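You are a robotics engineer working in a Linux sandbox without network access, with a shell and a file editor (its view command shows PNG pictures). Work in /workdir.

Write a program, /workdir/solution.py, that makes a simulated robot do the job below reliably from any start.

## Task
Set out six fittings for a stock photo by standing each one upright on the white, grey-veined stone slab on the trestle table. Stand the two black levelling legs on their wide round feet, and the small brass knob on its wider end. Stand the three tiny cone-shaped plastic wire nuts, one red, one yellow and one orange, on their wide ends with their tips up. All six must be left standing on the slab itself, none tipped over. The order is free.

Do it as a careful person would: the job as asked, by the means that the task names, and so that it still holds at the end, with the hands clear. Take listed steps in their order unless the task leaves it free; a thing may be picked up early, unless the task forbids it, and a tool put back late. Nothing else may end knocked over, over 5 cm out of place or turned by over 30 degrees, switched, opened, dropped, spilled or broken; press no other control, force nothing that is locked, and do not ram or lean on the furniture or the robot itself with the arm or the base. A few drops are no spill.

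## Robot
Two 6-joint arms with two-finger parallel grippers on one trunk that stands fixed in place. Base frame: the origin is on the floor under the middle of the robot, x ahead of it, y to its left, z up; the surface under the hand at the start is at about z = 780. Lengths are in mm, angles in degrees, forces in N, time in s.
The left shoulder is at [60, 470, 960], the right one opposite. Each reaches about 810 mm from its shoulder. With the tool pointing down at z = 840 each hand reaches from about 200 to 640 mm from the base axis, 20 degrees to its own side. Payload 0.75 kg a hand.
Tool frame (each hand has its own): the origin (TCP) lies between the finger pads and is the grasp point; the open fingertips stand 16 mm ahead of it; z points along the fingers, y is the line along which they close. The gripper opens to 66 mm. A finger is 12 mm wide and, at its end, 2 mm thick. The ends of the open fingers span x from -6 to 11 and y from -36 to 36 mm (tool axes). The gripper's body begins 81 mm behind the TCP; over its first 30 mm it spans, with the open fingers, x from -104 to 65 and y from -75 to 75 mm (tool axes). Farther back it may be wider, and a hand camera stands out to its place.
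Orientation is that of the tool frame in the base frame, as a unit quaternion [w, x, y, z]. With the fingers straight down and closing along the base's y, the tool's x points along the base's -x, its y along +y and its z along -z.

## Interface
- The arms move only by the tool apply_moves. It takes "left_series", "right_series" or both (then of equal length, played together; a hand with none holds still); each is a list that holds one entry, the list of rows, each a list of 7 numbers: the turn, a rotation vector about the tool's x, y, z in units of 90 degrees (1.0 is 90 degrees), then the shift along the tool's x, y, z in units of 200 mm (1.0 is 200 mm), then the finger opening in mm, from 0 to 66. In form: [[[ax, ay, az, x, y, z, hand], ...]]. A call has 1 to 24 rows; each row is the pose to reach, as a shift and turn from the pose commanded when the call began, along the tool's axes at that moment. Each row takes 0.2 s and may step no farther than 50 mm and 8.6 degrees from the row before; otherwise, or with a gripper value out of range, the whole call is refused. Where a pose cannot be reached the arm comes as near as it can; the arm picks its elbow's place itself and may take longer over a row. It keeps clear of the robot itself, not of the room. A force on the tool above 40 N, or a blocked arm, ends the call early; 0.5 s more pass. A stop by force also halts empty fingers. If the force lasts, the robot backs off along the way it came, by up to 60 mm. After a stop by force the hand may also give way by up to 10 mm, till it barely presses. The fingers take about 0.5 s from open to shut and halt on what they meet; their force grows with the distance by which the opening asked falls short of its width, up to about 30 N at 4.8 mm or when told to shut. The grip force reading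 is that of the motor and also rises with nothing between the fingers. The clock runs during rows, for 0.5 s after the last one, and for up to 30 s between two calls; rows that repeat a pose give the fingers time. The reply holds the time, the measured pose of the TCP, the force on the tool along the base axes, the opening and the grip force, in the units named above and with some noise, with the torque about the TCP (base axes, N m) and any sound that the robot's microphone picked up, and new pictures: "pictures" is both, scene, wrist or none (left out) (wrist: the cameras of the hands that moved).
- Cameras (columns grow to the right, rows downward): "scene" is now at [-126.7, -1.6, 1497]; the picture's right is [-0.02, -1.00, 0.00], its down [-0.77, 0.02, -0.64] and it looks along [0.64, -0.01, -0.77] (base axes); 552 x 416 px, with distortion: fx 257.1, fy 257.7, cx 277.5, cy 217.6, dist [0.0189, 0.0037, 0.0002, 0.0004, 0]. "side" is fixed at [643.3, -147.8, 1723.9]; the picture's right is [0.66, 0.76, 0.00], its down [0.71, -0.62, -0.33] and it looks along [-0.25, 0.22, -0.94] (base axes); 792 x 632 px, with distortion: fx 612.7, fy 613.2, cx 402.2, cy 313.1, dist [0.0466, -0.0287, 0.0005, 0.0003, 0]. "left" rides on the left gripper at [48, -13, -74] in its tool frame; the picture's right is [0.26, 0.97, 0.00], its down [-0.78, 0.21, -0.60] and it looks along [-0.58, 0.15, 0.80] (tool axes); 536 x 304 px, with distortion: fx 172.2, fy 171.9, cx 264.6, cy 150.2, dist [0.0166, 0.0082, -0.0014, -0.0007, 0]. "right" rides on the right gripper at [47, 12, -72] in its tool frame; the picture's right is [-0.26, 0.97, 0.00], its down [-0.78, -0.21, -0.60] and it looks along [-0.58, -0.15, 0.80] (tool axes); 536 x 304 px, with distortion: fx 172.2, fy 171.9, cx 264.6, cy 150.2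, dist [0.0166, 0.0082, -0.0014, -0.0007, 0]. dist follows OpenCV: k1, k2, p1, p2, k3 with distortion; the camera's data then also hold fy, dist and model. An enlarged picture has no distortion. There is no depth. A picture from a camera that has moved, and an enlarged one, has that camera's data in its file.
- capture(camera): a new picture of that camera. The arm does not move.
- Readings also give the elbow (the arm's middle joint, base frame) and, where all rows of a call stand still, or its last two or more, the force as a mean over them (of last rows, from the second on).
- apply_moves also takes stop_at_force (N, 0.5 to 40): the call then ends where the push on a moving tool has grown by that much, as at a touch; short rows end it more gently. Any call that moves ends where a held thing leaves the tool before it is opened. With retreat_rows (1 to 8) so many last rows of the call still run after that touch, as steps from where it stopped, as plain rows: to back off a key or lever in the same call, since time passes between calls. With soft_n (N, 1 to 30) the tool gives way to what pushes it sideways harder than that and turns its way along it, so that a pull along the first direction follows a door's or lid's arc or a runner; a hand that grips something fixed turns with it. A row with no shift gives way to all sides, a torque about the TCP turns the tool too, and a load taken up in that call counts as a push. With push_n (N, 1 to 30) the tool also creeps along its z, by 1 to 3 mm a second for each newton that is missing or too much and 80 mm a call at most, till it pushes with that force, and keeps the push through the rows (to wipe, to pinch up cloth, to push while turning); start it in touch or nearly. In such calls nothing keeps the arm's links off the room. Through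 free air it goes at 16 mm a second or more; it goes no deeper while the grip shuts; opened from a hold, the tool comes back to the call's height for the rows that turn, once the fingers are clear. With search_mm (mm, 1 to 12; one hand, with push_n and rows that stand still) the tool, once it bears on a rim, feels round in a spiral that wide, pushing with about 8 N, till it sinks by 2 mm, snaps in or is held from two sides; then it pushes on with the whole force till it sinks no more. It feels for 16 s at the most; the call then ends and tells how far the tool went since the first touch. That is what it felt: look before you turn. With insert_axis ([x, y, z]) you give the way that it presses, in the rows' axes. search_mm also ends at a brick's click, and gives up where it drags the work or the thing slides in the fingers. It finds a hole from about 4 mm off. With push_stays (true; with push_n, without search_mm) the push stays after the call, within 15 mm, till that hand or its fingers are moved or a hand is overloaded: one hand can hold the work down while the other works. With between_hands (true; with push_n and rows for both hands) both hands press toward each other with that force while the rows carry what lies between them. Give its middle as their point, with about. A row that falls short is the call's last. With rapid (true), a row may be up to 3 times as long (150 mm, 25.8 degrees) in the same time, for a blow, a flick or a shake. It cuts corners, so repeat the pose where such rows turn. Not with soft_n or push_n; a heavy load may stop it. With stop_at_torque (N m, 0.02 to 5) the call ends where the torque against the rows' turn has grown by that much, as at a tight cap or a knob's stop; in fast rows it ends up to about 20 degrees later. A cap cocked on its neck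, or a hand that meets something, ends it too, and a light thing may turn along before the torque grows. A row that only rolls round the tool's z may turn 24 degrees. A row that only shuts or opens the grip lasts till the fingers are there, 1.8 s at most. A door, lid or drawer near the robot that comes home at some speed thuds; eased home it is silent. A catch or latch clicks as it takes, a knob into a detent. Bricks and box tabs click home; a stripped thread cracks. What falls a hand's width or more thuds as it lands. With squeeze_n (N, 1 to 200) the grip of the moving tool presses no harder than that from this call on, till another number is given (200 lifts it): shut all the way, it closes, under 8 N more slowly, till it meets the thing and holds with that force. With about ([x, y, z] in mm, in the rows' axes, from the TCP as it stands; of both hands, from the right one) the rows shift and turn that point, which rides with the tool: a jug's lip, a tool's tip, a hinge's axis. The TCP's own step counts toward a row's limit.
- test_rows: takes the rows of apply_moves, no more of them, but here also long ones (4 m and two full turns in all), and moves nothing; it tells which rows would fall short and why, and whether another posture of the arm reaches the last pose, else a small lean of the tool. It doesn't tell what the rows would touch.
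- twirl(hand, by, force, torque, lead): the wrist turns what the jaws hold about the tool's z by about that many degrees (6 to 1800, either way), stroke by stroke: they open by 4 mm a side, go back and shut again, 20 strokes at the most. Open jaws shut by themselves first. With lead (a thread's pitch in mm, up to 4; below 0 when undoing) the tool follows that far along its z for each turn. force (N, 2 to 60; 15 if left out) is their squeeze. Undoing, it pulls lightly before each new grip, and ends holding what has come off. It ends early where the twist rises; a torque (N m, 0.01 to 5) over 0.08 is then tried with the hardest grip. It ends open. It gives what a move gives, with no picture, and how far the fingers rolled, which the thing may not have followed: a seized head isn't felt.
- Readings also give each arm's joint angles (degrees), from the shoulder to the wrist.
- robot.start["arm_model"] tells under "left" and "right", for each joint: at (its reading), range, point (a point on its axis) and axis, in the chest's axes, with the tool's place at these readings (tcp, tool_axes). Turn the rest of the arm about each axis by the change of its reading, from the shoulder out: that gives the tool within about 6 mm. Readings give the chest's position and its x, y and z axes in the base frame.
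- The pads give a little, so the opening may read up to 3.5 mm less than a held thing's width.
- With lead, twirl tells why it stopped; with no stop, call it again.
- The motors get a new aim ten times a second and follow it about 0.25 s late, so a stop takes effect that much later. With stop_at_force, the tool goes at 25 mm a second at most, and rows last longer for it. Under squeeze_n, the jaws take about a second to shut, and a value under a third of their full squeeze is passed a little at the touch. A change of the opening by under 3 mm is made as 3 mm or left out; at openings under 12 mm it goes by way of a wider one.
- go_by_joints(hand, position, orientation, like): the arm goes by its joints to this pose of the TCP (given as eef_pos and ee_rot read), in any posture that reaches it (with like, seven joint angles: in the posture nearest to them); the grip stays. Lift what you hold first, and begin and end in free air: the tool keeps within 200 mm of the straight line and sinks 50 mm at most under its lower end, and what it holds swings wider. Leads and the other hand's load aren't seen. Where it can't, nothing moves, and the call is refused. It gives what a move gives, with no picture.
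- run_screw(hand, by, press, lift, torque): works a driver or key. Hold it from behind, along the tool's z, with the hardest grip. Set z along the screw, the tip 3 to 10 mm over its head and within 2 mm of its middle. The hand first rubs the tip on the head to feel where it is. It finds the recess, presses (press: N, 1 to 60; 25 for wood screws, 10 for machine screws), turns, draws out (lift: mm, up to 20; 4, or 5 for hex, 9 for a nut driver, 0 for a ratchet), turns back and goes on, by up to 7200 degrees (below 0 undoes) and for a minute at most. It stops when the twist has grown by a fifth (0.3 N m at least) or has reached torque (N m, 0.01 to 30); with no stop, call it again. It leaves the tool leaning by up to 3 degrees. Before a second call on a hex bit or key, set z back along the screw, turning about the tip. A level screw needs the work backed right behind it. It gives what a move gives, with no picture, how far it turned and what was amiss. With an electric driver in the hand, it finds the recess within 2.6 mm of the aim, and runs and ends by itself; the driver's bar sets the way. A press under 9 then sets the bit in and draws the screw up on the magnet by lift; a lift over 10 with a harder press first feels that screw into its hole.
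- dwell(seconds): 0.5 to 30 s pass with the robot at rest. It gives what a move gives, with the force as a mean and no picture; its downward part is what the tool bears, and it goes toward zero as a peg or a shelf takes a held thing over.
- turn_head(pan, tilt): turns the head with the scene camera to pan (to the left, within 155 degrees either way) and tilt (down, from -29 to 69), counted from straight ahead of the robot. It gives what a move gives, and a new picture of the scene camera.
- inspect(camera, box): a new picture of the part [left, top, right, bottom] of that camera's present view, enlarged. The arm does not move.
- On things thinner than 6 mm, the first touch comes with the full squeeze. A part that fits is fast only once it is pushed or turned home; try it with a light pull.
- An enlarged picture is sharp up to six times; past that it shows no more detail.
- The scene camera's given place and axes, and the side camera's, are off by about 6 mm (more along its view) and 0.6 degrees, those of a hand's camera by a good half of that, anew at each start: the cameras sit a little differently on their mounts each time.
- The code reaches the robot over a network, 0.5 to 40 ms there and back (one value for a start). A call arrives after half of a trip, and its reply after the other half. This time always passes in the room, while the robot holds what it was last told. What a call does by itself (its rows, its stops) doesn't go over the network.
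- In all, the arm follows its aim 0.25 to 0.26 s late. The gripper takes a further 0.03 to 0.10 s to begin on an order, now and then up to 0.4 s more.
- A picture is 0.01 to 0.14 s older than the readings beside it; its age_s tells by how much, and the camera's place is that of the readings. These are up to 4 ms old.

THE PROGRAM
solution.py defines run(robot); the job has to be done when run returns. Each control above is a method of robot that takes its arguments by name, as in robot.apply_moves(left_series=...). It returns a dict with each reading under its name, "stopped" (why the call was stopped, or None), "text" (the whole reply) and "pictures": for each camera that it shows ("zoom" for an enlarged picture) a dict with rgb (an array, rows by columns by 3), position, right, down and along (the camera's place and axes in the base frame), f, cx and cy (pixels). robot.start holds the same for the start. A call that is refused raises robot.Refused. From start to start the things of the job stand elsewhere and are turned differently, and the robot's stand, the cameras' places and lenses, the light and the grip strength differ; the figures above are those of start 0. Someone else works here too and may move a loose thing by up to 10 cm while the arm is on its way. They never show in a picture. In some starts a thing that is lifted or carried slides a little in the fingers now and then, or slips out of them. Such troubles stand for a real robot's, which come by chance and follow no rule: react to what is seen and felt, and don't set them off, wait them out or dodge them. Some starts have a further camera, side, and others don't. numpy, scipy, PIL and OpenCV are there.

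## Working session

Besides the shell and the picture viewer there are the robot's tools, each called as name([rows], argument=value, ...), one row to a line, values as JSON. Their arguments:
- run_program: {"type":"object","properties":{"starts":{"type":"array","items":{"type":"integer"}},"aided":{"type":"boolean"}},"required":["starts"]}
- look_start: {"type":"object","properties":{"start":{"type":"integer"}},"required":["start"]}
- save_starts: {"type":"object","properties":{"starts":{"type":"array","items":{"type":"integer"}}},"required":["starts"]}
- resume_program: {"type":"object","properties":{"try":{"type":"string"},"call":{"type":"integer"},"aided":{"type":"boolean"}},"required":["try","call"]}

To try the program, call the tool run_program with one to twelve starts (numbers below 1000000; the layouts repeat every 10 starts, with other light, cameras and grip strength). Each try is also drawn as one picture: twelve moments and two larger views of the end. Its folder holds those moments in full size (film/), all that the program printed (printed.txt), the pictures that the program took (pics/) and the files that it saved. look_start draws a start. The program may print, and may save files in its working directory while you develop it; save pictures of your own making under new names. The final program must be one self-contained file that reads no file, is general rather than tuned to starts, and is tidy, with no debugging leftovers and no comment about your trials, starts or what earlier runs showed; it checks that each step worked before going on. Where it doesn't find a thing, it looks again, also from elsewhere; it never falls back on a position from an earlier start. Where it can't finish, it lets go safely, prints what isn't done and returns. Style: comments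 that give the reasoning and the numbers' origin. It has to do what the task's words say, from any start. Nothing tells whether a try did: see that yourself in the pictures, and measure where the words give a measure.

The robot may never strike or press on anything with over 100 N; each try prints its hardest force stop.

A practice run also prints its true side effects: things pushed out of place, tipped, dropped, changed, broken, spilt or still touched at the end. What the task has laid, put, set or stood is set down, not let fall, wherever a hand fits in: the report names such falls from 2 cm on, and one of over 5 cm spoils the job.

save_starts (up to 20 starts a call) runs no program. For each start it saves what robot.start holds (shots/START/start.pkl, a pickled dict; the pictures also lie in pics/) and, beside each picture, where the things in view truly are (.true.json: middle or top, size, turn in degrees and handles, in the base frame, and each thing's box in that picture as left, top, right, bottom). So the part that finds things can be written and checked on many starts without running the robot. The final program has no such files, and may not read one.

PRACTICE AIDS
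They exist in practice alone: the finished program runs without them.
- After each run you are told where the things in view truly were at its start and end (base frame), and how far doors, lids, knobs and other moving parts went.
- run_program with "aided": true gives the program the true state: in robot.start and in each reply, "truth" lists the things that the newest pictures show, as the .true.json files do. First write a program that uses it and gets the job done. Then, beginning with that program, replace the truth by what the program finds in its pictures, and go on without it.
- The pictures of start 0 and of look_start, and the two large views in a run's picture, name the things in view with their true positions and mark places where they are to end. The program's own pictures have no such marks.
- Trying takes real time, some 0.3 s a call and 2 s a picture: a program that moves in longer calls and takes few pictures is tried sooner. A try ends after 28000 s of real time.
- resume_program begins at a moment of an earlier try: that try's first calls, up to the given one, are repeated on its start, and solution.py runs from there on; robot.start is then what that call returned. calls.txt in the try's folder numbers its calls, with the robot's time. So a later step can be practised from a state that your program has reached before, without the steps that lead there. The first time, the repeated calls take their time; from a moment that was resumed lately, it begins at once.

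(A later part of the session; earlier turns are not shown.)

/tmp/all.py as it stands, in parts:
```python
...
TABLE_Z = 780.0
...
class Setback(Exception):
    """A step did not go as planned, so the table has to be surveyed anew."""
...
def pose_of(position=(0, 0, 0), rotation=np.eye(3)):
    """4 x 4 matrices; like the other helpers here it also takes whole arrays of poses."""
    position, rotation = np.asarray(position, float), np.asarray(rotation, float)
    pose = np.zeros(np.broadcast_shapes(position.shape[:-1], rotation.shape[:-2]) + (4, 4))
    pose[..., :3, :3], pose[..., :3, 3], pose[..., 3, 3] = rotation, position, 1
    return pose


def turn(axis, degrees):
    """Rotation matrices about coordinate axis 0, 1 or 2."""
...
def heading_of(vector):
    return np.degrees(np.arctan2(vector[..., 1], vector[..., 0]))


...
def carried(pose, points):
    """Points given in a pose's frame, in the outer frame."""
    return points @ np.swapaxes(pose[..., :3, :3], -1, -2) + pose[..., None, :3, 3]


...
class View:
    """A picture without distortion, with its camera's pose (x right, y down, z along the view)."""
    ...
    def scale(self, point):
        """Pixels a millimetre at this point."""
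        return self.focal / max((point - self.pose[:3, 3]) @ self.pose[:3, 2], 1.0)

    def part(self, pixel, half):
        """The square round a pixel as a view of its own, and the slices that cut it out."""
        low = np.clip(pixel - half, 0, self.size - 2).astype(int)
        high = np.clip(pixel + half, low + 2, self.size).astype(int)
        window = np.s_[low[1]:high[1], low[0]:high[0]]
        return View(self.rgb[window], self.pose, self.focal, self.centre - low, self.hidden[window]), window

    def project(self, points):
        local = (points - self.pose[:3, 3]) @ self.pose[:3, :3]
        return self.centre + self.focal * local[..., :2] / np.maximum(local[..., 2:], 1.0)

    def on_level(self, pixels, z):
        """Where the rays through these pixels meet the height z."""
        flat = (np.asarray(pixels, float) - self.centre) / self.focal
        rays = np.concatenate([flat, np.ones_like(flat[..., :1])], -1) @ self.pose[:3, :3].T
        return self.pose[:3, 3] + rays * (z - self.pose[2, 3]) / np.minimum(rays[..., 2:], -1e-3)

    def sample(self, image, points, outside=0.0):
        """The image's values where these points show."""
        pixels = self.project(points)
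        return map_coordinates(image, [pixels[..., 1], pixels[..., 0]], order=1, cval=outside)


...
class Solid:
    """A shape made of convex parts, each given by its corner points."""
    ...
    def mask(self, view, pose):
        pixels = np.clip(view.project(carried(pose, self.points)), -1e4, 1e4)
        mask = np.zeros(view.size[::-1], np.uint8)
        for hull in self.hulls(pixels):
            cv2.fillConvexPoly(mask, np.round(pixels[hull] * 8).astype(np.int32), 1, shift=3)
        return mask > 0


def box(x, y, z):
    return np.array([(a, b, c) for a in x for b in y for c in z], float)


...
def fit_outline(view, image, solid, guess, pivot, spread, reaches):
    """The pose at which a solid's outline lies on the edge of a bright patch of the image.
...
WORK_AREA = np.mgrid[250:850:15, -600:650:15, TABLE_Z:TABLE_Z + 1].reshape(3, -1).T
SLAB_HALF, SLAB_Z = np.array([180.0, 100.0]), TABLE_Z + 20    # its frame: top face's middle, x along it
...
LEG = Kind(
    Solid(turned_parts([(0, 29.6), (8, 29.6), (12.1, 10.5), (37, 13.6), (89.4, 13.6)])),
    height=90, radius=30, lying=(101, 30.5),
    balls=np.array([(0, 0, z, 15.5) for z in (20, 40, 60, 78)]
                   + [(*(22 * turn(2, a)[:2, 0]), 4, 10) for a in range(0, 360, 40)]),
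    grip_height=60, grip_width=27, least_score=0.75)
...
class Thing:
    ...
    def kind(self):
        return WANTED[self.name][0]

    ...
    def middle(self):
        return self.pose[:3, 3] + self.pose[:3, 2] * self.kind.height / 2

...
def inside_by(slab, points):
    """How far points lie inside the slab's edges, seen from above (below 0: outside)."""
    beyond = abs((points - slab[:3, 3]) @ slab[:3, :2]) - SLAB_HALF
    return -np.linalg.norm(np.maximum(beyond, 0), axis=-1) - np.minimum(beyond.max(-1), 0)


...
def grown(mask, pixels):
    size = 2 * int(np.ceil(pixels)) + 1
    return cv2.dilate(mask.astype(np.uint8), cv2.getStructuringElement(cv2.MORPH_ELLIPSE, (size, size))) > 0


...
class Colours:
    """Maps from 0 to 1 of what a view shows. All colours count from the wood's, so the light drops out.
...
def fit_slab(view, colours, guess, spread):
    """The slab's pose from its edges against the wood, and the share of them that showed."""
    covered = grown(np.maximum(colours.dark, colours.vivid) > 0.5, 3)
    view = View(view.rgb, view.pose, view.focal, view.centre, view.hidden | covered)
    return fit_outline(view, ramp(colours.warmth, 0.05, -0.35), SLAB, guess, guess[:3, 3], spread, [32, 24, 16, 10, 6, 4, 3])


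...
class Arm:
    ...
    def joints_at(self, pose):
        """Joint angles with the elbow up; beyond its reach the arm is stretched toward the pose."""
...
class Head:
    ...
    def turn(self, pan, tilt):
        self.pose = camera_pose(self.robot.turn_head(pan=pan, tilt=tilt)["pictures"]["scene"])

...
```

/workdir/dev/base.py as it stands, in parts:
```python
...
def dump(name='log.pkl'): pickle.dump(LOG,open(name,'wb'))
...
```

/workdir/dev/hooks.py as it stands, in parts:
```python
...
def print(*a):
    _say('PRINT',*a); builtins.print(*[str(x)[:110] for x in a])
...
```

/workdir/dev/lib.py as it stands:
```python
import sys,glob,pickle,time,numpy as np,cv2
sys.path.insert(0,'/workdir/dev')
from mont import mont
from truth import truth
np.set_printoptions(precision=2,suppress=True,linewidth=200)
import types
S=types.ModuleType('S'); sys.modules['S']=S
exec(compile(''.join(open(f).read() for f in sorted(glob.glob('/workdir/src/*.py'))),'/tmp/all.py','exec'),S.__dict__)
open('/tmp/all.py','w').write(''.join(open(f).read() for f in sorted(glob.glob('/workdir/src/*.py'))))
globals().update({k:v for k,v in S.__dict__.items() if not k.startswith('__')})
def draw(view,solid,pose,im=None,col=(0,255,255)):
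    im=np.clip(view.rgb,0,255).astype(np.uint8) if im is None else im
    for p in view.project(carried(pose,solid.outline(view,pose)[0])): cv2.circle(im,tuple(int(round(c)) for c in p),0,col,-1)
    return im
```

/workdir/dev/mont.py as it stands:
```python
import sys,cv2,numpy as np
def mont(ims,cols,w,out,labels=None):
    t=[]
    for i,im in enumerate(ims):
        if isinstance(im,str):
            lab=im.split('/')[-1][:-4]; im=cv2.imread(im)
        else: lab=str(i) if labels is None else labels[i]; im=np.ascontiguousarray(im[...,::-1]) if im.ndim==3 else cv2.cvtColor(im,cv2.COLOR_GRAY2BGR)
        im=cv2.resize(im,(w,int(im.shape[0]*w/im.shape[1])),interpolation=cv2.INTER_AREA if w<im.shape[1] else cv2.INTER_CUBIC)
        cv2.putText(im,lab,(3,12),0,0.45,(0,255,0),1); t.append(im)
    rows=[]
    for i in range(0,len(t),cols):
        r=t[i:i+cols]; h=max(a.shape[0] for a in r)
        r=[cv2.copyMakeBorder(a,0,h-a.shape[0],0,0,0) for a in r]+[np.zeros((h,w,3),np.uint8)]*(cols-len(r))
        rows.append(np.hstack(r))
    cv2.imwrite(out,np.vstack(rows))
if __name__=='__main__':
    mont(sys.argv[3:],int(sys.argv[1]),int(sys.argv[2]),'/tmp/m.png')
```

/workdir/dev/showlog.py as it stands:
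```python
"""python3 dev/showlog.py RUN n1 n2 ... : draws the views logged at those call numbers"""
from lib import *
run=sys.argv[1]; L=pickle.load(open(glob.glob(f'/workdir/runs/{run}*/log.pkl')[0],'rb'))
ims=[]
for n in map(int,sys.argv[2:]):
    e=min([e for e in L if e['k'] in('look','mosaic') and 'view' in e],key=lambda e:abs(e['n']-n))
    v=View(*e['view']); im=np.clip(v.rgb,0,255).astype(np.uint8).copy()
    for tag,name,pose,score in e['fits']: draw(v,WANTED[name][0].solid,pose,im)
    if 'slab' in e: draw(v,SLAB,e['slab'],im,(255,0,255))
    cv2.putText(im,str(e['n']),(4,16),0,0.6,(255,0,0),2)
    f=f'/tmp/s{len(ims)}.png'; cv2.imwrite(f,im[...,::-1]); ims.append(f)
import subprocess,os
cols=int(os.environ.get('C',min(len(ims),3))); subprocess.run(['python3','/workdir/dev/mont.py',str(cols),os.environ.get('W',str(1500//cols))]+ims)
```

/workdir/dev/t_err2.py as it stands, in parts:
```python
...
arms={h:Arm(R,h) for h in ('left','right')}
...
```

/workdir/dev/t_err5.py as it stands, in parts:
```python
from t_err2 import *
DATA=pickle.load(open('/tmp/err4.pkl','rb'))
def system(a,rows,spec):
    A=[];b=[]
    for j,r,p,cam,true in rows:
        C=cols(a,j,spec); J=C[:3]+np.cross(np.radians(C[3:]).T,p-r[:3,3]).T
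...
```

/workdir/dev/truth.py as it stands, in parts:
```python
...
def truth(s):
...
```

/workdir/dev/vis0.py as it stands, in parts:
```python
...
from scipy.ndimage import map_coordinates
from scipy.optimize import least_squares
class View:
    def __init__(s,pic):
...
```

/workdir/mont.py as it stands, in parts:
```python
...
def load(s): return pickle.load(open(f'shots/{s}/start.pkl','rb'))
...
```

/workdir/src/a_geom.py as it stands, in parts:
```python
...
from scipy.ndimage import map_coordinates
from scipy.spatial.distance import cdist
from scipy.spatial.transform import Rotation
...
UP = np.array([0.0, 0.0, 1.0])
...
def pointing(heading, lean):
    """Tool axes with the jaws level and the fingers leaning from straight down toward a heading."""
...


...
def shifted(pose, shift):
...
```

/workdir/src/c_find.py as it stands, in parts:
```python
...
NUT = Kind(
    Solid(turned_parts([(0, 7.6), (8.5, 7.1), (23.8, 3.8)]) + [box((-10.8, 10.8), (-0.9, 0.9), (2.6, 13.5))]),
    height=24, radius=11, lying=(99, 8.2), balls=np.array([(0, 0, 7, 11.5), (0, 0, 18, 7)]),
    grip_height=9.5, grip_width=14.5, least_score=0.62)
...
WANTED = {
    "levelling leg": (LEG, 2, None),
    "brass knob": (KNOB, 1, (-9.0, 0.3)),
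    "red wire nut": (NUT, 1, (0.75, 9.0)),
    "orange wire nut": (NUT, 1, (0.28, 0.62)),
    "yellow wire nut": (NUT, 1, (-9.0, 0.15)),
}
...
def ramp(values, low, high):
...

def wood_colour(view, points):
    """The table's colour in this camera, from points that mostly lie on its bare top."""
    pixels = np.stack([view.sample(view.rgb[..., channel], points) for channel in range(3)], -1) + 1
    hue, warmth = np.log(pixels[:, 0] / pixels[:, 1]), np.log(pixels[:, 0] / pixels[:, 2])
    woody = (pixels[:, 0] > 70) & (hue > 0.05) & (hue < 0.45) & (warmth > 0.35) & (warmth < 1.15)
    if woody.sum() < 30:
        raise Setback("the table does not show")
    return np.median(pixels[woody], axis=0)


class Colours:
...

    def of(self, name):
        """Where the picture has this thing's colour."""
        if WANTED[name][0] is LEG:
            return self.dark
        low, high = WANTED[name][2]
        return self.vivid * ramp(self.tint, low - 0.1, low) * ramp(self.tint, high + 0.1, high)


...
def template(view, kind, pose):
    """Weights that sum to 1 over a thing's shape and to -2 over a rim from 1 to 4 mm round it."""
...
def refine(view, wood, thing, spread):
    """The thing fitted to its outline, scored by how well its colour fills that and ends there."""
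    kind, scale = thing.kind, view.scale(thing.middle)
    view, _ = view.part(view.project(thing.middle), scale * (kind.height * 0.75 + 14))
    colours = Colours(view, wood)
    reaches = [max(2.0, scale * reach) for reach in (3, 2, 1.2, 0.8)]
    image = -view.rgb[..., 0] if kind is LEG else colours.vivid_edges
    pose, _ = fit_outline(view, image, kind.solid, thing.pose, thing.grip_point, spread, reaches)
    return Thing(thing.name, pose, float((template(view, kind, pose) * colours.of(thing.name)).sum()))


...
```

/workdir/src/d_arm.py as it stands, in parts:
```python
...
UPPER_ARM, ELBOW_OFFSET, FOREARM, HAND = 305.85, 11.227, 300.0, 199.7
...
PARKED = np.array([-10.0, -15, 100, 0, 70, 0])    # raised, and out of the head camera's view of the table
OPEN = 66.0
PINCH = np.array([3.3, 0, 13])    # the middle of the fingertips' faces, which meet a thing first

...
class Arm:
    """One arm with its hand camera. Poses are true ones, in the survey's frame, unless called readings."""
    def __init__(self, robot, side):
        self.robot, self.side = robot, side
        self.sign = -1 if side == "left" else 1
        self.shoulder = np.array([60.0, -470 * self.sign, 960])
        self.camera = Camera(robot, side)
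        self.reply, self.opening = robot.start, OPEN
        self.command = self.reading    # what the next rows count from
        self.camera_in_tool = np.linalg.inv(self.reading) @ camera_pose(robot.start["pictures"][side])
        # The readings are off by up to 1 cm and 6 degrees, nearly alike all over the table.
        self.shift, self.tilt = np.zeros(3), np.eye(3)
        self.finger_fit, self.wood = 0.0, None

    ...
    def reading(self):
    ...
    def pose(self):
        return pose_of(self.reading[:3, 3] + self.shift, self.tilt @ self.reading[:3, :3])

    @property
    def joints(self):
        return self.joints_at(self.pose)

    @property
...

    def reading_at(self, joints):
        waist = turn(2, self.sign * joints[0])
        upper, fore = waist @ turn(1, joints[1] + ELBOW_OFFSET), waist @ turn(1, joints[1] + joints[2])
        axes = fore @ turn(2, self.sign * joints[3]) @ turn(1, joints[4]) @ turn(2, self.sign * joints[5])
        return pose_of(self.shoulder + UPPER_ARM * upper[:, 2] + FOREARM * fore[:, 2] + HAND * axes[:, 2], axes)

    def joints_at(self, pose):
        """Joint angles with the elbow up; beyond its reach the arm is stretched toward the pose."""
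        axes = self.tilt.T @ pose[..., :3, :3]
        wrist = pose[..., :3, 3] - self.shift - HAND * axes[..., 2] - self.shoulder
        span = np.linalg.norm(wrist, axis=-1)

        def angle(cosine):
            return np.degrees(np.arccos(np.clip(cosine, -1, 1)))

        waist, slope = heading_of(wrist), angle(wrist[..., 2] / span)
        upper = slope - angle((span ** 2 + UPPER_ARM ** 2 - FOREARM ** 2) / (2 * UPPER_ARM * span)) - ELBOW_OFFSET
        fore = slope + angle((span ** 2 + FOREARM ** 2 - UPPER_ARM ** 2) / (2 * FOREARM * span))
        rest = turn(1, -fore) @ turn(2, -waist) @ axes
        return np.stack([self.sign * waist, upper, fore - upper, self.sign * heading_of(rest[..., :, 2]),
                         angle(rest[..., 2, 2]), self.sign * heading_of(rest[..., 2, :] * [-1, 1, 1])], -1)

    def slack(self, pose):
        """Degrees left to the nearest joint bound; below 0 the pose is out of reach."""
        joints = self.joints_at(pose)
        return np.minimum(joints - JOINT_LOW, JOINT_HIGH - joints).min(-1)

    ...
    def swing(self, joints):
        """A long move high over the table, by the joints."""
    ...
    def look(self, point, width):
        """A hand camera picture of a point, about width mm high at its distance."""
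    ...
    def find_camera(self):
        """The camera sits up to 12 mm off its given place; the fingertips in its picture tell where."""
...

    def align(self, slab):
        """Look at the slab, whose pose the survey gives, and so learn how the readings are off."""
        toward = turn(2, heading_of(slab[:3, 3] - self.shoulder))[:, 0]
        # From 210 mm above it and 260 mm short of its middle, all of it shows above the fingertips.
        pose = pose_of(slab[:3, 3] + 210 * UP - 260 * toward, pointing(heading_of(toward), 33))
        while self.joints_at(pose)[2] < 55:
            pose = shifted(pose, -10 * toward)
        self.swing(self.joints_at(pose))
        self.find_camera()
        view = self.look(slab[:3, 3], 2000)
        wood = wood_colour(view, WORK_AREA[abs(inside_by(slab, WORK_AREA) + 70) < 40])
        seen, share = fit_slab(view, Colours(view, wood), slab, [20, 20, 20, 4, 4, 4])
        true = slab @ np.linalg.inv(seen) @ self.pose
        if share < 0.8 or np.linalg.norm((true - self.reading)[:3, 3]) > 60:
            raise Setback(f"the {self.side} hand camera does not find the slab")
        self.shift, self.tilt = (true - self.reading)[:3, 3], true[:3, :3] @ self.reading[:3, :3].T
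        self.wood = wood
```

View /tmp/m.png

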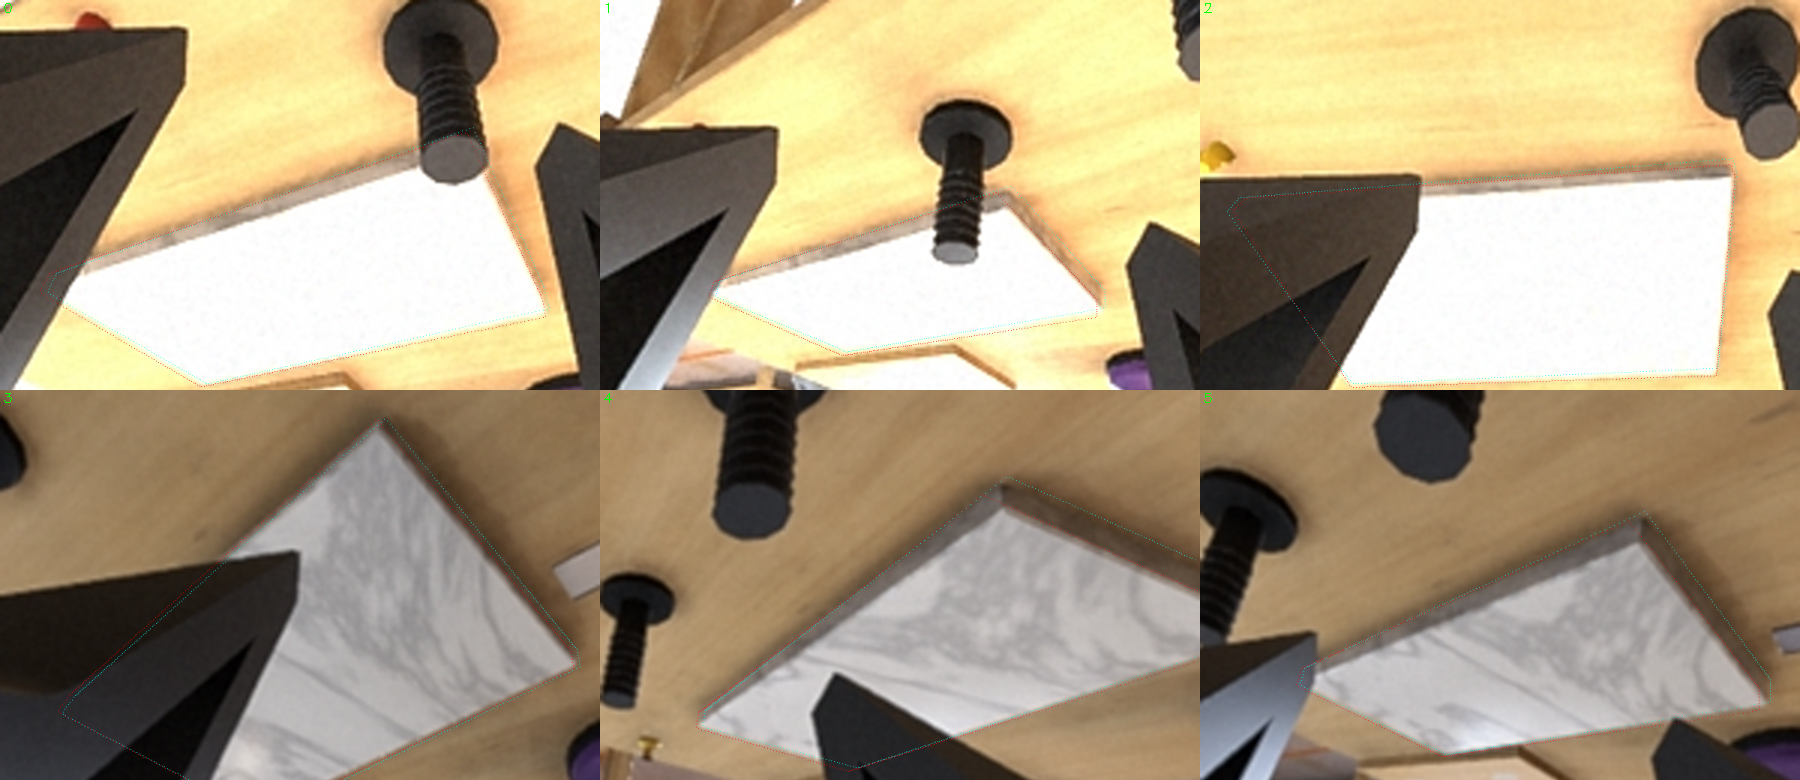

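```bash
cd /workdir/dev && cat > t_err8.py <<'EOF'
from t_err5 import *
TOP=Solid([box((-179,179),(-99,99),(-1,))])
def fit_top(view,colours,guess,spread):
    covered=grown(np.maximum(colours.dark,colours.vivid)>0.5,3)
    view=View(view.rgb,view.pose,view.focal,view.centre,view.hidden|covered)
    return fit_outline(view,view.rgb[...,2],TOP,guess,guess[:3,3],spread,[10,8,6,4,3,2])
V={}
for s in (9,6,3):
    D=pickle.load(open(f'/workdir/runs/010_start{s}/data.pkl','rb'))
    _,c,yaw=[t for t in truth(s) if t[0]=='slab'][0]
    for d in D:
        v=View(*d['view']); C=Colours(v,d['wood']); q,sh=fit_slab(v,C,d['slab'],[20,20,20,4,4,4]); q,sh=fit_top(v,C,q,[20,20,20,4,4,4])
        if sh<0.8: print('low',sh); continue
        K=box((-180,180),(-100,100),(0,)); back=d['reading']@np.linalg.inv(d['pose']); a=arms[d['side']]
        V.setdefault((s,d['side']),[]).append([(a.joints_at(d['reading']),d['reading'],p,(back@v.pose)[:3,3],t+np.r_[c[:2]-d['slab'][:2,3],0]) for p,t in zip(carried(back@q,K),carried(d['slab'],K))])
pickle.dump(V,open('/tmp/err6.pkl','wb'))
for s in range(10):
    e=[e for e in pickle.load(open(f'/workdir/runs/009_start{s}/log.pkl','rb')) if e['k']=='mosaic'][0]; v=View(*e['view']); C=Colours(v,e['wood'])
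    q,sh=fit_top(v,C,e['slab'],[15,15,15,.6,.6,3]); T=truth(s)
    lev=pose_of(np.r_[q[:2,3],800],turn(2,heading_of(q[:3,0])))
    out=[]
    for slab,cam in((e['slab'],v.pose),(lev,lev@np.linalg.inv(q)@v.pose)):
        w=View(v.rgb,cam,v.focal,v.centre); _,c,yaw=[t for t in T if t[0]=='slab'][0]; E=[]
        for _,name,pose,_ in e['fits']:
            t=Thing(name,pose); p=w.on_level(v.project(t.middle),780+t.kind.height/2); E.append(min(((p-c_)[:2] for _,c_,_ in T),key=np.linalg.norm)-(slab[:2,3]-c[:2]))
        E=np.array(E); out.append('%s sd %s'%(E.mean(0).round(1),E.std(0).round(1)))
    print(s,'%.2f'%sh,(q-e['slab'])[:3,3].round(1),*out)
EOF
python3 t_err8.py; python3 t_err6.py
```

```text
low 0.7150537634408602
low 0.7904761904761904
0 0.99 [-2.  -0.1  0.1] [-0.5  0.4] sd [0.3 0.4] [2.2 0.5] sd [0.6 0.4]
1 1.00 [-2.2  0.3  0.4] [ 0.1 -1. ] sd [1.8 0.7] [ 3.3 -1.2] sd [1.4 0.4]
2 1.00 [-3.2  0.3  1.1] [-0.9 -0.8] sd [1.5 1.1] [ 3.1 -1. ] sd [1.5 0.8]
3 1.00 [-2.7 -0.   0.4] [-1.5  1.8] sd [0.8 0.5] [2.7 1.9] sd [1.1 0.3]
4 0.99 [-2.   0.3 -0.3] [-0.8  1.9] sd [0.9 0.9] [2.8 1.8] sd [1.4 0.5]
5 1.00 [-3.4 -0.   1.3] [-0.6 -0.3] sd [1.  0.7] [ 3.5 -0. ] sd [0.5 0.5]
6 1.00 [-1.5  0.3 -0.6] [0.3 0.2] sd [0.9 0.9] [3.1 0. ] sd [0.7 0.5]
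7 1.00 [-1.9  0.4 -0.2] [-0.9 -0.7] sd [1.5 1.3] [ 2.5 -0.6] sd [1.  0.9]
8 0.99 [-3.   0.5  0.7] [-0.7  0.7] sd [0.3 0.5] [3.1 0.1] sd [0.6 0.3]
9 0.99 [-2.6  0.1  0.9] [-0.9  2.6] sd [2.2 0.7] [2.3 2.8] sd [2.7 0.4]
(9, 'left') 37 1: 6.9/8.8 2: 5.1/8.3 3: 4.5/6.6 4: 4.2/6.3 6: 3.6/5.6 24: 3.0/5.0 | resid 3.0 [ 0.7  0.2 -0.1 -3.9 -1.7 -3.4 -0.8  5.1 -0.5]
(9, 'right') 9 1: 7.5/8.2 2: 6.4/7.8 3: 7.8/8.9 4: 6.6/8.1 6: 7.5/8.3 23: 7.3/8.1 | resid 5.5 [ -0.8   0.1  -0.3   1.   -3.3   0.8 -17.5   8.6   5.5]
(6, 'left') 35 1: 7.9/10.7 2: 5.8/7.6 3: 5.4/7.0 4: 5.5/7.1 6: 4.7/5.9 24: 4.4/5.5 | resid 3.1 [-0.8  0.1 -0.4  3.1 -2.3  1.3 -8.9 -5.3  1.2]
(6, 'right') 19 1: 9.1/14.1 2: 8.6/11.1 3: 8.9/11.4 4: 9.0/10.7 6: 6.4/8.3 24: 6.0/7.0 | resid 4.7 [-1.7 -0.  -0.7  6.   1.2 -1.6  2.   1.5  0.6]
(3, 'left') 55 1: 8.2/12.1 2: 4.4/6.6 3: 5.8/7.5 4: 5.0/6.9 6: 4.5/5.9 24: 4.1/5.3 | resid 2.8 [-0.9  0.1  0.1  2.1  0.8 -2.2  8.6 -0.2  2.2]
(3, 'right') 10 1: 7.8/12.5 2: 7.9/11.1 3: 8.7/11.0 4: 6.0/7.5 6: 6.7/7.9 23: 5.9/6.9 | resid 4.6 [-0.7  0.3 -0.  -0.6 -1.4  0.5 -9.  16.   2.7]
```

```bash
cd /workdir/dev && cat > t_col.py <<'EOF'
from lib import *
R={}
for s in range(10):
    L=pickle.load(open(f'/workdir/runs/009_start{s}/log.pkl','rb'))
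    for e in L:
        if e['k'] not in('look','mosaic') or 'view' not in e: continue
        for tag,name,pose,score in e['fits']:
            t=Thing(name,pose)
            if t.kind is LEG or tag=='follow': continue
            v=View(*e['view']); p,_=v.part(v.project(t.middle),v.scale(t.middle)*30); m=t.kind.solid.mask(p,pose)&~p.hidden
            m=~grown(~m,1.2*v.scale(t.middle))
            if m.sum()<20: continue
            C=Colours(p,e['wood']); red=np.log((p.rgb[...,0]+6)/(e['wood'][0]+6)/((p.rgb[...,1]+6)/(e['wood'][1]+6)))
            where='slab' if pose[2,3]>792 and (tag!='hold' or pose[2,3]<806) else 'table' if pose[2,3]<792 else 'air'
            R.setdefault((name[:3],'head' if e['k']=='mosaic' else 'hand',where,tag=='hold'),[]).append((s,np.median(C.warmth[m]),np.median(red[m]),np.median(C.tint[m]),score))
    print(s,[(e.get('side','head'),e['wood'].round().tolist()) for e in {e.get('side'):e for e in L if e['k'] in('look','mosaic') and e.get('wood') is not None}.values()])
for k in sorted(R):
    a=np.array(R[k]); print(k,len(a),'warm',np.percentile(a[:,1],[0,50,100]),'red',np.percentile(a[:,2],[0,50,100]),'tint',np.percentile(a[:,3],[0,50,100]),'score',np.percentile(a[:,4],[0,50]))
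EOF
python3 t_col.py; C=4 python3 showlog.py 009_start9 119 135 148 227 241 254 268 323
```

```text
0 [('head', [179.0, 142.0, 92.0]), ('left', [219.0, 167.0, 105.0]), ('right', [179.0, 141.0, 89.0])]
1 [('head', [160.0, 126.0, 84.0]), ('left', [187.0, 143.0, 91.0]), ('right', [182.0, 142.0, 93.0])]
2 [('head', [172.0, 129.0, 82.0]), ('left', [180.0, 138.0, 86.0]), ('right', [189.0, 144.0, 89.0])]
3 [('head', [180.0, 146.0, 103.0]), ('left', [160.0, 131.0, 94.0]), ('right', [177.0, 135.0, 93.0])]
4 [('head', [197.0, 168.0, 115.0]), ('left', [217.0, 174.0, 124.0]), ('right', [209.0, 173.0, 120.0])]
5 [('head', [195.0, 153.0, 98.0]), ('left', [191.0, 143.0, 89.0]), ('right', [180.0, 142.0, 90.0])]
6 [('head', [151.0, 120.0, 85.0]), ('left', [149.0, 118.0, 85.0]), ('right', [152.0, 129.0, 96.0])]
7 [('head', [192.0, 156.0, 111.0]), ('left', [160.0, 132.0, 94.0]), ('right', [180.0, 147.0, 103.0])]
8 [('head', [175.0, 133.0, 86.0]), ('left', [187.0, 144.0, 97.0]), ('right', [182.0, 143.0, 95.0])]
9 [('head', [186.0, 139.0, 89.0]), ('left', [254.0, 224.0, 147.0]), ('right', [190.0, 148.0, 94.0])]
('bra', 'hand', 'air', True) 20 warm [0.71 0.81 0.9 ] red [0.08 0.11 0.14] tint [0.11 0.13 0.18] score [0.8 0.9]
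('bra', 'hand', 'slab', False) 9 warm [0.6  0.71 0.79] red [0.07 0.08 0.11] tint [0.11 0.12 0.14] score [0.94 0.96]
('bra', 'hand', 'slab', True) 9 warm [0.69 0.72 0.82] red [0.07 0.08 0.11] tint [0.11 0.12 0.13] score [0.85 0.95]
('bra', 'hand', 'table', False) 21 warm [0.5  0.67 0.83] red [0.04 0.09 0.12] tint [0.07 0.14 0.2 ] score [0.75 0.91]
('bra', 'head', 'slab', False) 28 warm [0.62 0.69 0.79] red [0.09 0.1  0.12] tint [0.13 0.14 0.16] score [0.81 0.86]
('bra', 'head', 'table', False) 83 warm [0.56 0.62 0.76] red [0.04 0.07 0.09] tint [0.07 0.11 0.14] score [0.78 0.88]
('ora', 'hand', 'air', True) 20 warm [0.75 1.08 1.25] red [0.45 0.55 0.63] tint [0.46 0.53 0.67] score [0.39 0.73]
('ora', 'hand', 'slab', False) 3 warm [0.72 0.81 1.02] red [0.44 0.45 0.53] tint [0.51 0.56 0.61] score [0.67 0.75]
('ora', 'hand', 'slab', True) 10 warm [0.56 0.67 1.02] red [0.4  0.46 0.55] tint [0.54 0.66 0.79] score [0.07 0.43]
('ora', 'hand', 'table', False) 17 warm [1.04 1.18 1.35] red [0.46 0.54 0.64] tint [0.42 0.44 0.52] score [0.91 0.95]
('ora', 'head', 'slab', False) 20 warm [0.82 0.87 1.06] red [0.46 0.49 0.5 ] tint [0.47 0.56 0.57] score [0.62 0.65]
('ora', 'head', 'table', False) 77 warm [1.06 1.23 1.31] red [0.48 0.52 0.57] tint [0.4  0.43 0.46] score [0.85 0.93]
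('red', 'hand', 'air', True) 21 warm [0.4  0.73 0.94] red [0.57 0.84 0.97] tint [0.95 1.2  1.51] score [0.83 0.97]
('red', 'hand', 'slab', False) 10 warm [0.4  0.47 0.71] red [0.65 0.75 0.91] tint [1.29 1.56 1.65] score [0.7  0.96]
('red', 'hand', 'slab', True) 10 warm [0.26 0.45 0.62] red [0.49 0.7  0.81] tint [1.18 1.6  1.73] score [0.67 0.97]
('red', 'hand', 'table', False) 17 warm [0.7  0.82 0.97] red [0.72 0.86 0.93] tint [0.96 1.07 1.12] score [0.92 0.97]
('red', 'head', 'slab', False) 38 warm [0.52 0.57 0.74] red [0.78 0.82 0.96] tint [1.28 1.41 1.49] score [0.7 0.9]
('red', 'head', 'table', False) 70 warm [0.8  0.86 0.93] red [0.89 0.92 0.95] tint [1.01 1.09 1.16] score [0.88 0.91]
('yel', 'hand', 'air', True) 22 warm [0.41 0.81 1.09] red [-0.09 -0.01  0.12] tint [-0.12 -0.02  0.14] score [0.72 0.87]
('yel', 'hand', 'slab', False) 10 warm [0.51 0.66 0.71] red [-0.06 -0.04  0.04] tint [-0.1  -0.07  0.04] score [0.88 0.93]
('yel', 'hand', 'slab', True) 10 warm [0.23 0.56 0.64] red [-0.08 -0.05  0.03] tint [-0.14 -0.09  0.08] score [0.68 0.95]
('yel', 'hand', 'table', False) 19 warm [0.92 1.05 1.2 ] red [-0.05 -0.02  0.1 ] tint [-0.06 -0.02  0.09] score [0.86 0.97]
('yel', 'head', 'slab', False) 44 warm [0.67 0.74 0.86] red [-0.04 -0.02  0.  ] tint [-0.07 -0.02  0.  ] score [0.82 0.84]
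('yel', 'head', 'table', False) 67 warm [0.96 1.09 1.19] red [-0.02  0.02  0.06] tint [-0.02  0.02  0.05] score [0.87 0.92]
```

View /tmp/m.png

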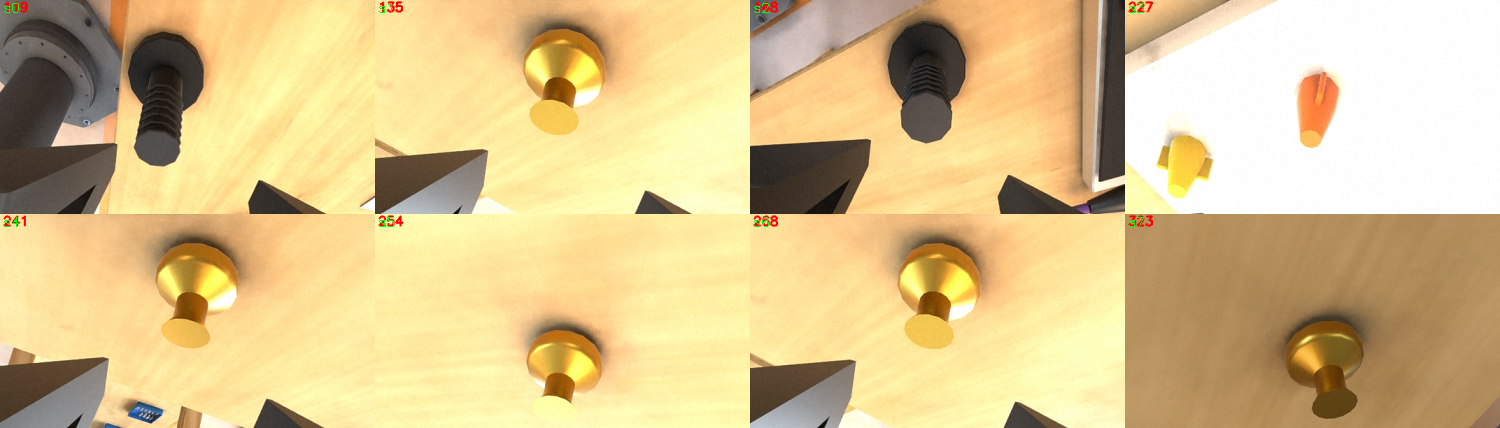

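```bash
cd /workdir && python3 - <<'EOF'
p='src/c_find.py'; s=open(p).read()
old=s[s.index('def wood_colour'):s.index('    def of(self, name)')]
new='''def unclipped(rgb):
    """An overexposed camera cuts off the red of warm colours first. The wood's red is 1.27 times its green."""
    red, green, blue = np.moveaxis(rgb, -1, 0)
    lost = np.maximum(1.27 * green - red, 0) * ramp(red, 244, 252) * ramp(green / (blue + 1), 1.15, 1.3)
    return np.stack([red + lost, green, blue], -1)


def wood_colour(view, points):
    """The table's colour in this camera, from points that mostly lie on its bare top."""
    pixels = unclipped(np.stack([view.sample(view.rgb[..., channel], points) for channel in range(3)], -1)) + 1
    redness, warmth = np.log(pixels[:, 0] / pixels[:, 1]), np.log(pixels[:, 0] / pixels[:, 2])
    woody = (pixels[:, 0] > 60) & (redness > 0.05) & (redness < 0.45) & (warmth > 0.35) & (warmth < 1.15)
    if woody.sum() < 30:
        raise Setback("the table does not show")
    return np.median(pixels[woody], axis=0)


class Colours:
    """Maps from 0 to 1 of what a view shows. All colours count from the wood's, so the light drops out.

    In warmth, log(red / blue), the stone lies about 0.5 below the wood. The small fittings lie 0.5 or
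    more above it, in warmth or in redness, log(red / green). The legs have under a third of its brightness.
    """

    def __init__(self, view, wood):
        rgb = cv2.GaussianBlur(unclipped(view.rgb), (0, 0), 0.7)
        red, green, blue = np.moveaxis((rgb + 6) / (wood + 6), -1, 0).astype(np.float32)
        self.warmth, redness = np.log(red / blue), np.log(red / green)
        self.glare = ramp(rgb[..., 0], 240, 252)
        self.dark = ramp(rgb.max(-1) / max(np.percentile(rgb[::3, ::3, 0], 80), 0.9 * wood[0]), 0.5, 0.34)
        self.stone = ramp(self.warmth, -0.12, -0.3) * (1 - self.dark)
        self.wood = ramp(abs(self.warmth), 0.25, 0.15) * (1 - self.dark)
        # The stone's pallor gets into what stands on it, by its light and by blur, so less counts there.
        # The ground's own warmth is what is left when all patches under 40 mm across are wiped out.
        size = int(np.clip(40 * view.scale(view.on_level(view.size / 2, TABLE_Z)), 3, 400)) | 1
        ground = np.clip(self.warmth, -0.6, 0) * (1 - self.dark)
        pallor = -0.6 * cv2.morphologyEx(ground, cv2.MORPH_OPEN, np.ones((size, size), np.uint8))
        self.vivid = ramp(np.maximum(self.warmth, redness) + pallor, 0.2, 0.4)
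        self.tint = redness / np.maximum(self.warmth + pallor, 0.2)
        # For edges, sums of the channels serve best: blur does not shift their steepest point.
        self.vivid_edges = rgb[..., 0] * wood[2] / wood[0] - rgb[..., 2]

'''
s=s.replace(old,new)
s=s.replace('''    return Thing(thing.name, pose, float((template(view, kind, pose) * colours.of(thing.name)).sum()))''','''    weights, patch = template(view, kind, pose), colours.of(thing.name)
    if kind is not LEG:
        patch = np.maximum(patch, 0.4 * colours.glare * (weights > 0))    # a highlight speaks neither for it nor against it
    return Thing(thing.name, pose, float((weights * patch).sum()))''')
s=s.replace('(NUT, 1, (0.75, 9.0))','(NUT, 1, (0.75, 9.0))').replace('(NUT, 1, (0.28, 0.62))','(NUT, 1, (0.27, 0.68))').replace('(NUT, 1, (-9.0, 0.15))','(NUT, 1, (-9.0, 0.17))')
open(p,'w').write(s)
EOF
cd dev; cat > t_col2.py <<'EOF'
from lib import *
R={}; bad=[]
N={'brass knob':'brass cabinet knob'}
for d in sorted(glob.glob('/workdir/runs/'+(sys.argv[1] if len(sys.argv)>1 else '009')+'_*')):
    L=pickle.load(open(d+'/log.pkl','rb')); k=0
    for e in L:
        if e['k'] not in('look','mosaic') or 'view' not in e: continue
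        if e['k']=='mosaic':
            k+=1
            if k%3: continue
        v=View(*e['view']); wood=e['wood'].copy()
        if wood[0]>250: wood[0]=max(wood[0],1.27*wood[1])
        for tag,name,pose,score in e['fits']:
            t=Thing(name,pose); r=refine(v,wood,t,[2,2,2,1,1,5])
            others=[refine(v,wood,Thing(o,pose),[.01]*6).score for o in WANTED if o!=name and WANTED[o][0] is NUT] if t.kind is NUT and tag in('survey','again') else [0]
            where='slab' if pose[2,3]>792 else 'table'
            R.setdefault((name[:3],tag,where),[]).append((r.score,max(others)))
            if r.score<0.66: bad.append((d[-10:],e['n'],name[:3],tag,round(r.score,2)))
for k in sorted(R):
    a=np.array(R[k]); print(k,len(a),np.percentile(a[:,0],[0,10,50]),'other %.2f'%a[:,1].max())
print(bad)
EOF
python3 t_col2.py
```

```text
Traceback (most recent call last):
  File "/workdir/dev/t_col2.py", line 11, in <module>
    v=View(*e['view']); wood=e['wood'].copy()
                             ^^^^^^^^^^^^^^
AttributeError: 'NoneType' object has no attribute 'copy'
```

```bash
cd /workdir/dev; sed -i "s/or 'view' not in e: continue/or 'view' not in e or not e['fits']: continue/" t_col2.py; python3 t_col2.py
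```

```text
('bra', 'again', 'slab') 9 [0.96 0.96 0.96] other 0.00
('bra', 'again', 'table') 21 [0.84 0.87 0.94] other 0.00
('bra', 'follow', 'table') 34 [0.65 0.8  0.91] other 0.00
('bra', 'hold', 'slab') 29 [0.81 0.84 0.93] other 0.00
('bra', 'survey', 'slab') 10 [0.82 0.86 0.87] other 0.00
('bra', 'survey', 'table') 25 [0.8  0.83 0.88] other 0.00
('lev', 'again', 'slab') 20 [0.92 0.94 0.96] other 0.00
('lev', 'again', 'table') 21 [0.74 0.9  0.97] other 0.00
('lev', 'follow', 'table') 70 [0.77 0.82 0.93] other 0.00
('lev', 'hold', 'slab') 63 [0.56 0.79 0.93] other 0.00
('lev', 'survey', 'slab') 46 [0.9  0.92 0.94] other 0.00
('lev', 'survey', 'table') 24 [0.91 0.92 0.95] other 0.00
('ora', 'again', 'slab') 3 [0.99 0.99 0.99] other 0.01
('ora', 'again', 'table') 17 [0.92 0.96 0.97] other 0.19
('ora', 'follow', 'table') 46 [0.81 0.86 0.95] other 0.00
('ora', 'hold', 'slab') 30 [0.6  0.8  0.92] other 0.00
('ora', 'survey', 'slab') 7 [0.89 0.9  0.93] other 0.01
('ora', 'survey', 'table') 23 [0.85 0.94 0.95] other 0.03
('red', 'again', 'slab') 10 [0.95 0.95 0.96] other 0.15
('red', 'again', 'table') 17 [0.95 0.96 0.97] other 0.12
('red', 'follow', 'table') 41 [0.79 0.93 0.97] other 0.00
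('red', 'hold', 'slab') 31 [0.78 0.87 0.96] other 0.00
('red', 'survey', 'slab') 15 [0.85 0.86 0.9 ] other 0.08
('red', 'survey', 'table') 19 [0.88 0.9  0.91] other 0.06
('yel', 'again', 'slab') 10 [0.9  0.91 0.93] other 0.03
('yel', 'again', 'table') 19 [0.87 0.93 0.98] other 0.11
('yel', 'follow', 'table') 43 [0.72 0.82 0.95] other 0.00
('yel', 'hold', 'slab') 32 [0.62 0.77 0.94] other 0.00
('yel', 'survey', 'slab') 17 [0.82 0.83 0.85] other 0.00
('yel', 'survey', 'table') 18 [0.89 0.91 0.92] other 0.01
[('009_start2', 54, 'lev', 'hold', 0.66), ('009_start3', 94, 'lev', 'hold', 0.56), ('009_start3', 359, 'yel', 'hold', 0.62), ('009_start5', 266, 'ora', 'hold', 0.6), ('009_start5', 310, 'yel', 'hold', 0.63), ('009_start7', 212, 'bra', 'follow', 0.65)]
```

```bash
cd /workdir && python3 - <<'EOF'
p='src/a_geom.py'; s=open(p).read()
s=s.replace("from scipy.spatial.distance","from scipy.optimize import least_squares\nfrom scipy.spatial.distance")
open(p,'w').write(s)
p='src/d_arm.py'; s=open(p).read()
s=s.replace('''OPEN = 66.0
''','''# The readings are off by up to 15 mm and 7 degrees. A fixed offset in each joint (degrees) and a shift of
# the whole arm against the survey (mm) account for that to within 1 mm; these are their usual sizes.
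OFFSET_SPREAD = np.array([1, 0.5, 0.7, 3, 2.5, 3, 8, 8, 3])
OPEN = 66.0
''')
s=s.replace('''        # The readings are off by up to 1 cm and 6 degrees, nearly alike all over the table.
        self.shift, self.tilt = np.zeros(3), np.eye(3)
''','''        self.offsets, self.sightings = np.zeros(9), []
''')
s=s.replace('''        return pose_of(self.reading[:3, 3] + self.shift, self.tilt @ self.reading[:3, :3])

    @property
    def joints(self):
        return self.joints_at(self.pose)
''','''        return self.pose_at(self.joints, self.offsets)

    @property
    def joints(self):
        return self.joints_for(self.reading)
''')
a=s.index("    def reading_at(self"); b=s.index("        span = np.linalg.norm(wrist")
s=s[:a]+'''    def reading_at(self, joints):
        waist, upper, elbow, roll, pitch, twist = np.moveaxis(joints, -1, 0)
        waist = turn(2, self.sign * waist)
        upper, fore = waist @ turn(1, upper + ELBOW_OFFSET), waist @ turn(1, upper + elbow)
        axes = fore @ turn(2, self.sign * roll) @ turn(1, pitch) @ turn(2, self.sign * twist)
        return pose_of(self.shoulder + UPPER_ARM * upper[..., 2] + FOREARM * fore[..., 2] + HAND * axes[..., 2], axes)

    def joints_for(self, reading):
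        """Joint angles with the elbow up; beyond its reach the arm is stretched toward the reading."""
        axes = reading[..., :3, :3]
        wrist = reading[..., :3, 3] - HAND * axes[..., 2] - self.shoulder
'''+s[b:]
s=s.replace('''    def slack(self, pose):''','''    def pose_at(self, joints, offsets):
        return shifted(self.reading_at(joints + offsets[:6]), offsets[6:])

    def joints_at(self, pose):
        return self.joints_for(shifted(pose, -self.offsets[6:])) - self.offsets[:6]

    def slack(self, pose):''')
a=s.index("    def align(self")
s=s[:a]+'''    def learn(self, seen, surveyed, noise):
        """Fit the offsets anew, now that the hand camera has seen points whose places the survey gives."""
        for point, place in zip(carried(np.linalg.inv(self.pose), seen), surveyed):
            # A picture gives a point's direction to 0.3 degrees, but its distance only to 4 per cent.
            ray = point - self.camera_in_tool[:3, 3]
            across, along = 1 / (noise + np.linalg.norm(ray) * np.array([0.005, 0.04]))
            weight = across * np.eye(3) + (along - across) * np.outer(ray, ray) / (ray @ ray)
            self.sightings.append((self.joints, point, place, weight))
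        joints, points, places, weights = (np.array(column) for column in zip(*self.sightings))

        def misses(offsets):
            expected = carried(np.linalg.inv(self.pose_at(joints, offsets)), places[:, None])[:, 0]
            return np.r_[(weights @ (expected - points)[..., None]).ravel(), offsets / OFFSET_SPREAD]

        self.offsets = least_squares(misses, self.offsets, loss="soft_l1", f_scale=2).x

    def align(self, slab, aside):
        """Look at the slab, from so many degrees aside of the straight way, and learn how the readings are off."""
        toward = turn(2, heading_of(slab[:3, 3] - self.shoulder) + aside)[:, 0]
        # From 210 mm above it and 260 mm short of its middle, all of it shows above the fingertips.
        pose = pose_of(slab[:3, 3] + 210 * UP - 260 * toward, pointing(heading_of(toward), 33))
        while self.joints_at(pose)[2] < 55:
            pose = shifted(pose, -10 * turn(2, heading_of(pose[:3, 3] - self.shoulder))[:, 0])
        self.swing(self.joints_at(pose))
        self.find_camera()
        view = self.look(slab[:3, 3], 2000)
        wood = wood_colour(view, WORK_AREA[abs(inside_by(slab, WORK_AREA) + 70) < 40])
        seen, share = fit_slab(view, Colours(view, wood), slab, [20, 20, 20, 4, 4, 4])
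        if share < 0.75 or np.linalg.norm((slab @ np.linalg.inv(seen) @ self.pose - self.pose)[:3, 3]) > 60:
            raise Setback(f"the {self.side} hand camera does not find the slab")
        # A side of the slab that lies in shadow looks like wood, which puts the corners some mm off.
        corners = box(*np.outer(SLAB_HALF, [-1, 1]), (0,))
        self.learn(carried(seen, corners), carried(slab, corners), 3)
        self.wood = wood
'''
open(p,'w').write(s)
EOF
cd dev; cat > t_learn.py <<'EOF'
from lib import *
class R: start=pickle.load(open('/workdir/shots/0/start.pkl','rb'))
N={'brass knob':'brass cabinet knob'}
E={}
for s in range(10):
    arms={h:Arm(R,h) for h in ('left','right')}
    L=pickle.load(open(f'/workdir/runs/009_start{s}/log.pkl','rb')); looks={'left':0,'right':0}
    slab=[e for e in L if e['k']=='mosaic'][0]['slab']; _,c,yaw=[t for t in truth(s) if t[0]=='slab'][0]; off=np.r_[c[:2]-slab[:2,3],0]; prev=None; pend=None
    for e in L:
        if e['k']=='call': rep=e['rep']
        if e['k']=='mosaic': survey=[Thing(n,p) for _,n,p,_ in e['fits']]; prev=None
        if e['k']!='look': continue
        a=arms[e['side']]; looks[a.side]+=1
        if looks[a.side]<3: continue
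        a.reply=rep; fix=a.pose@np.linalg.inv(e['pose'])
        if looks[a.side]==3:
            v=View(*e['view']); v.pose=fix@v.pose; wood=wood_colour(v,WORK_AREA[abs(inside_by(slab,WORK_AREA)+70)<40]); seen,sh=fit_slab(v,Colours(v,wood),slab,[20,20,20,4,4,4])
            K=box(*np.outer(SLAB_HALF,[-1,1]),(0,)); a.learn(carried(seen,K),carried(slab,K),3); continue
        for tag,name,pose,score in e['fits']:
            t=Thing(name,fix@pose); T=[x for x in e['truth'] if x['name']==N.get(name,name)]
            if not T or score<0.6: continue
            err=min((np.array(x['centre'])-off-t.middle for x in T),key=np.linalg.norm); d=np.linalg.norm(t.middle-a.pose[:3,3])
            u=t.middle-(a.pose@a.camera_in_tool)[:3,3]; u/=np.linalg.norm(u)
            if tag!='hold': err=err-u*(err@u)
            lm=min((x for x in survey if x.name==name),key=lambda x:np.linalg.norm(x.middle-t.middle),default=None)
            key=tag if tag!='again' else 'hover' if pose[2,3]<791 and prev in(None,'hover','hover2') else 'after'
            if key=='hover' and prev in('hover','hover2'): key='hover2'
            if key=='follow': key='f50' if prev in('hover','hover2') else 'f16' if prev=='f50' else 'f0'
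            if key=='hold': key='lift' if prev=='f0' else 'place' if abs(pose[2,3]-800)<6 else 'carry'
            E.setdefault(key,[]).append(np.r_[np.linalg.norm(err),abs(err[2])])
            if key in('hover','hover2','f50') or (key=='f0' and prev=='f16'):
                if lm is not None and np.linalg.norm(lm.middle-t.middle)<35: a.learn(t.middle[None],lm.middle[None],1.5)
            prev=key
    print(s,*[a.offsets.round(1) for a in arms.values()])
for k,v in E.items(): print(k,len(v),np.percentile(v,[50,90,100],axis=0).T.round(1).tolist())
EOF
python3 t_learn.py
```

```text
0 [-0.1  0.   0.1  0.7  0.7 -0.5  2.2 -3.4 -0.2] [ 0.4 -0.  -0.  -2.4  1.4 -0.6  1.7  2.2  0. ]
1 [-1.3 -0.  -0.2  3.   0.8 -1.  -5.2 -4.6 -0.1] [-0.1 -0.  -0.1  1.8  0.7  0.4  1.6 -5.3 -0.1]
2 [ 0.3  0.3 -0.3 -3.2  0.5 -0.3  2.5  3.1 -0.7] [ 0.8  0.1 -0.2 -0.8  0.7  2.  11.3  6.3 -0.8]
3 [ 1.   0.2 -0.2 -2.3  0.9  2.6 -6.8 -5.4 -1.4] [ -0.    0.    0.1  -0.8  -1.4   1.  -15.8  -2.2  -0.1]
4 [-0.   0.1 -0.   1.2 -0.2  0.6 -8.   0.6 -0.6] [ 0.5  0.1  0.3 -1.3  0.4 -4.2 -6.1 -0.8 -0. ]
5 [ 0.1  0.1  0.  -1.2  1.7  2.   5.8 -7.9 -0.2] [-0.4  0.1  0.   1.9 -0.9  0.6  1.7 -6.  -0.5]
6 [  0.9   0.1  -0.   -3.1  -2.8  -0.7 -14.5  -7.3  -1.3] [-1.7 -0.  -0.2  5.9  0.9 -1.6 -1.9 -6.   0. ]
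7 [ 0.1  0.2 -0.1 -1.3  0.1  0.2 -0.1 -2.5 -0.9] [ 0.5  0.1 -0.1 -1.2 -1.  -0.8  0.5  2.3 -0.7]
8 [ 0.1  0.1  0.  -1.5 -1.  -1.6 -3.1 -2.2 -0.1] [ 0.   0.1  0.3  0.3  0.8 -2.3  6.1  1.8 -0.3]
9 [-0.3 -0.2 -0.1  3.8 -1.6  3.5  0.4 -0.8 -0.6] [-0.1 -0.   0.1  0.7 -3.7  1.5 -9.2 -7.6 -0.1]
hover 75 [[2.2, 5.4, 14.5], [0.8, 2.3, 10.1]]
f50 65 [[1.4, 3.2, 4.1], [0.6, 1.3, 2.8]]
f16 64 [[1.2, 2.6, 4.3], [0.5, 1.3, 3.3]]
f0 105 [[1.3, 2.6, 4.9], [0.6, 1.5, 3.2]]
lift 59 [[1.7, 4.2, 12.5], [0.6, 1.3, 12.4]]
carry 61 [[1.9, 3.2, 7.5], [0.7, 1.6, 2.0]]
place 52 [[1.8, 3.3, 8.0], [0.8, 1.3, 2.3]]
after 52 [[1.3, 2.6, 5.1], [0.4, 0.9, 1.8]]
hover2 20 [[1.7, 3.6, 4.5], [0.6, 2.0, 2.8]]
```

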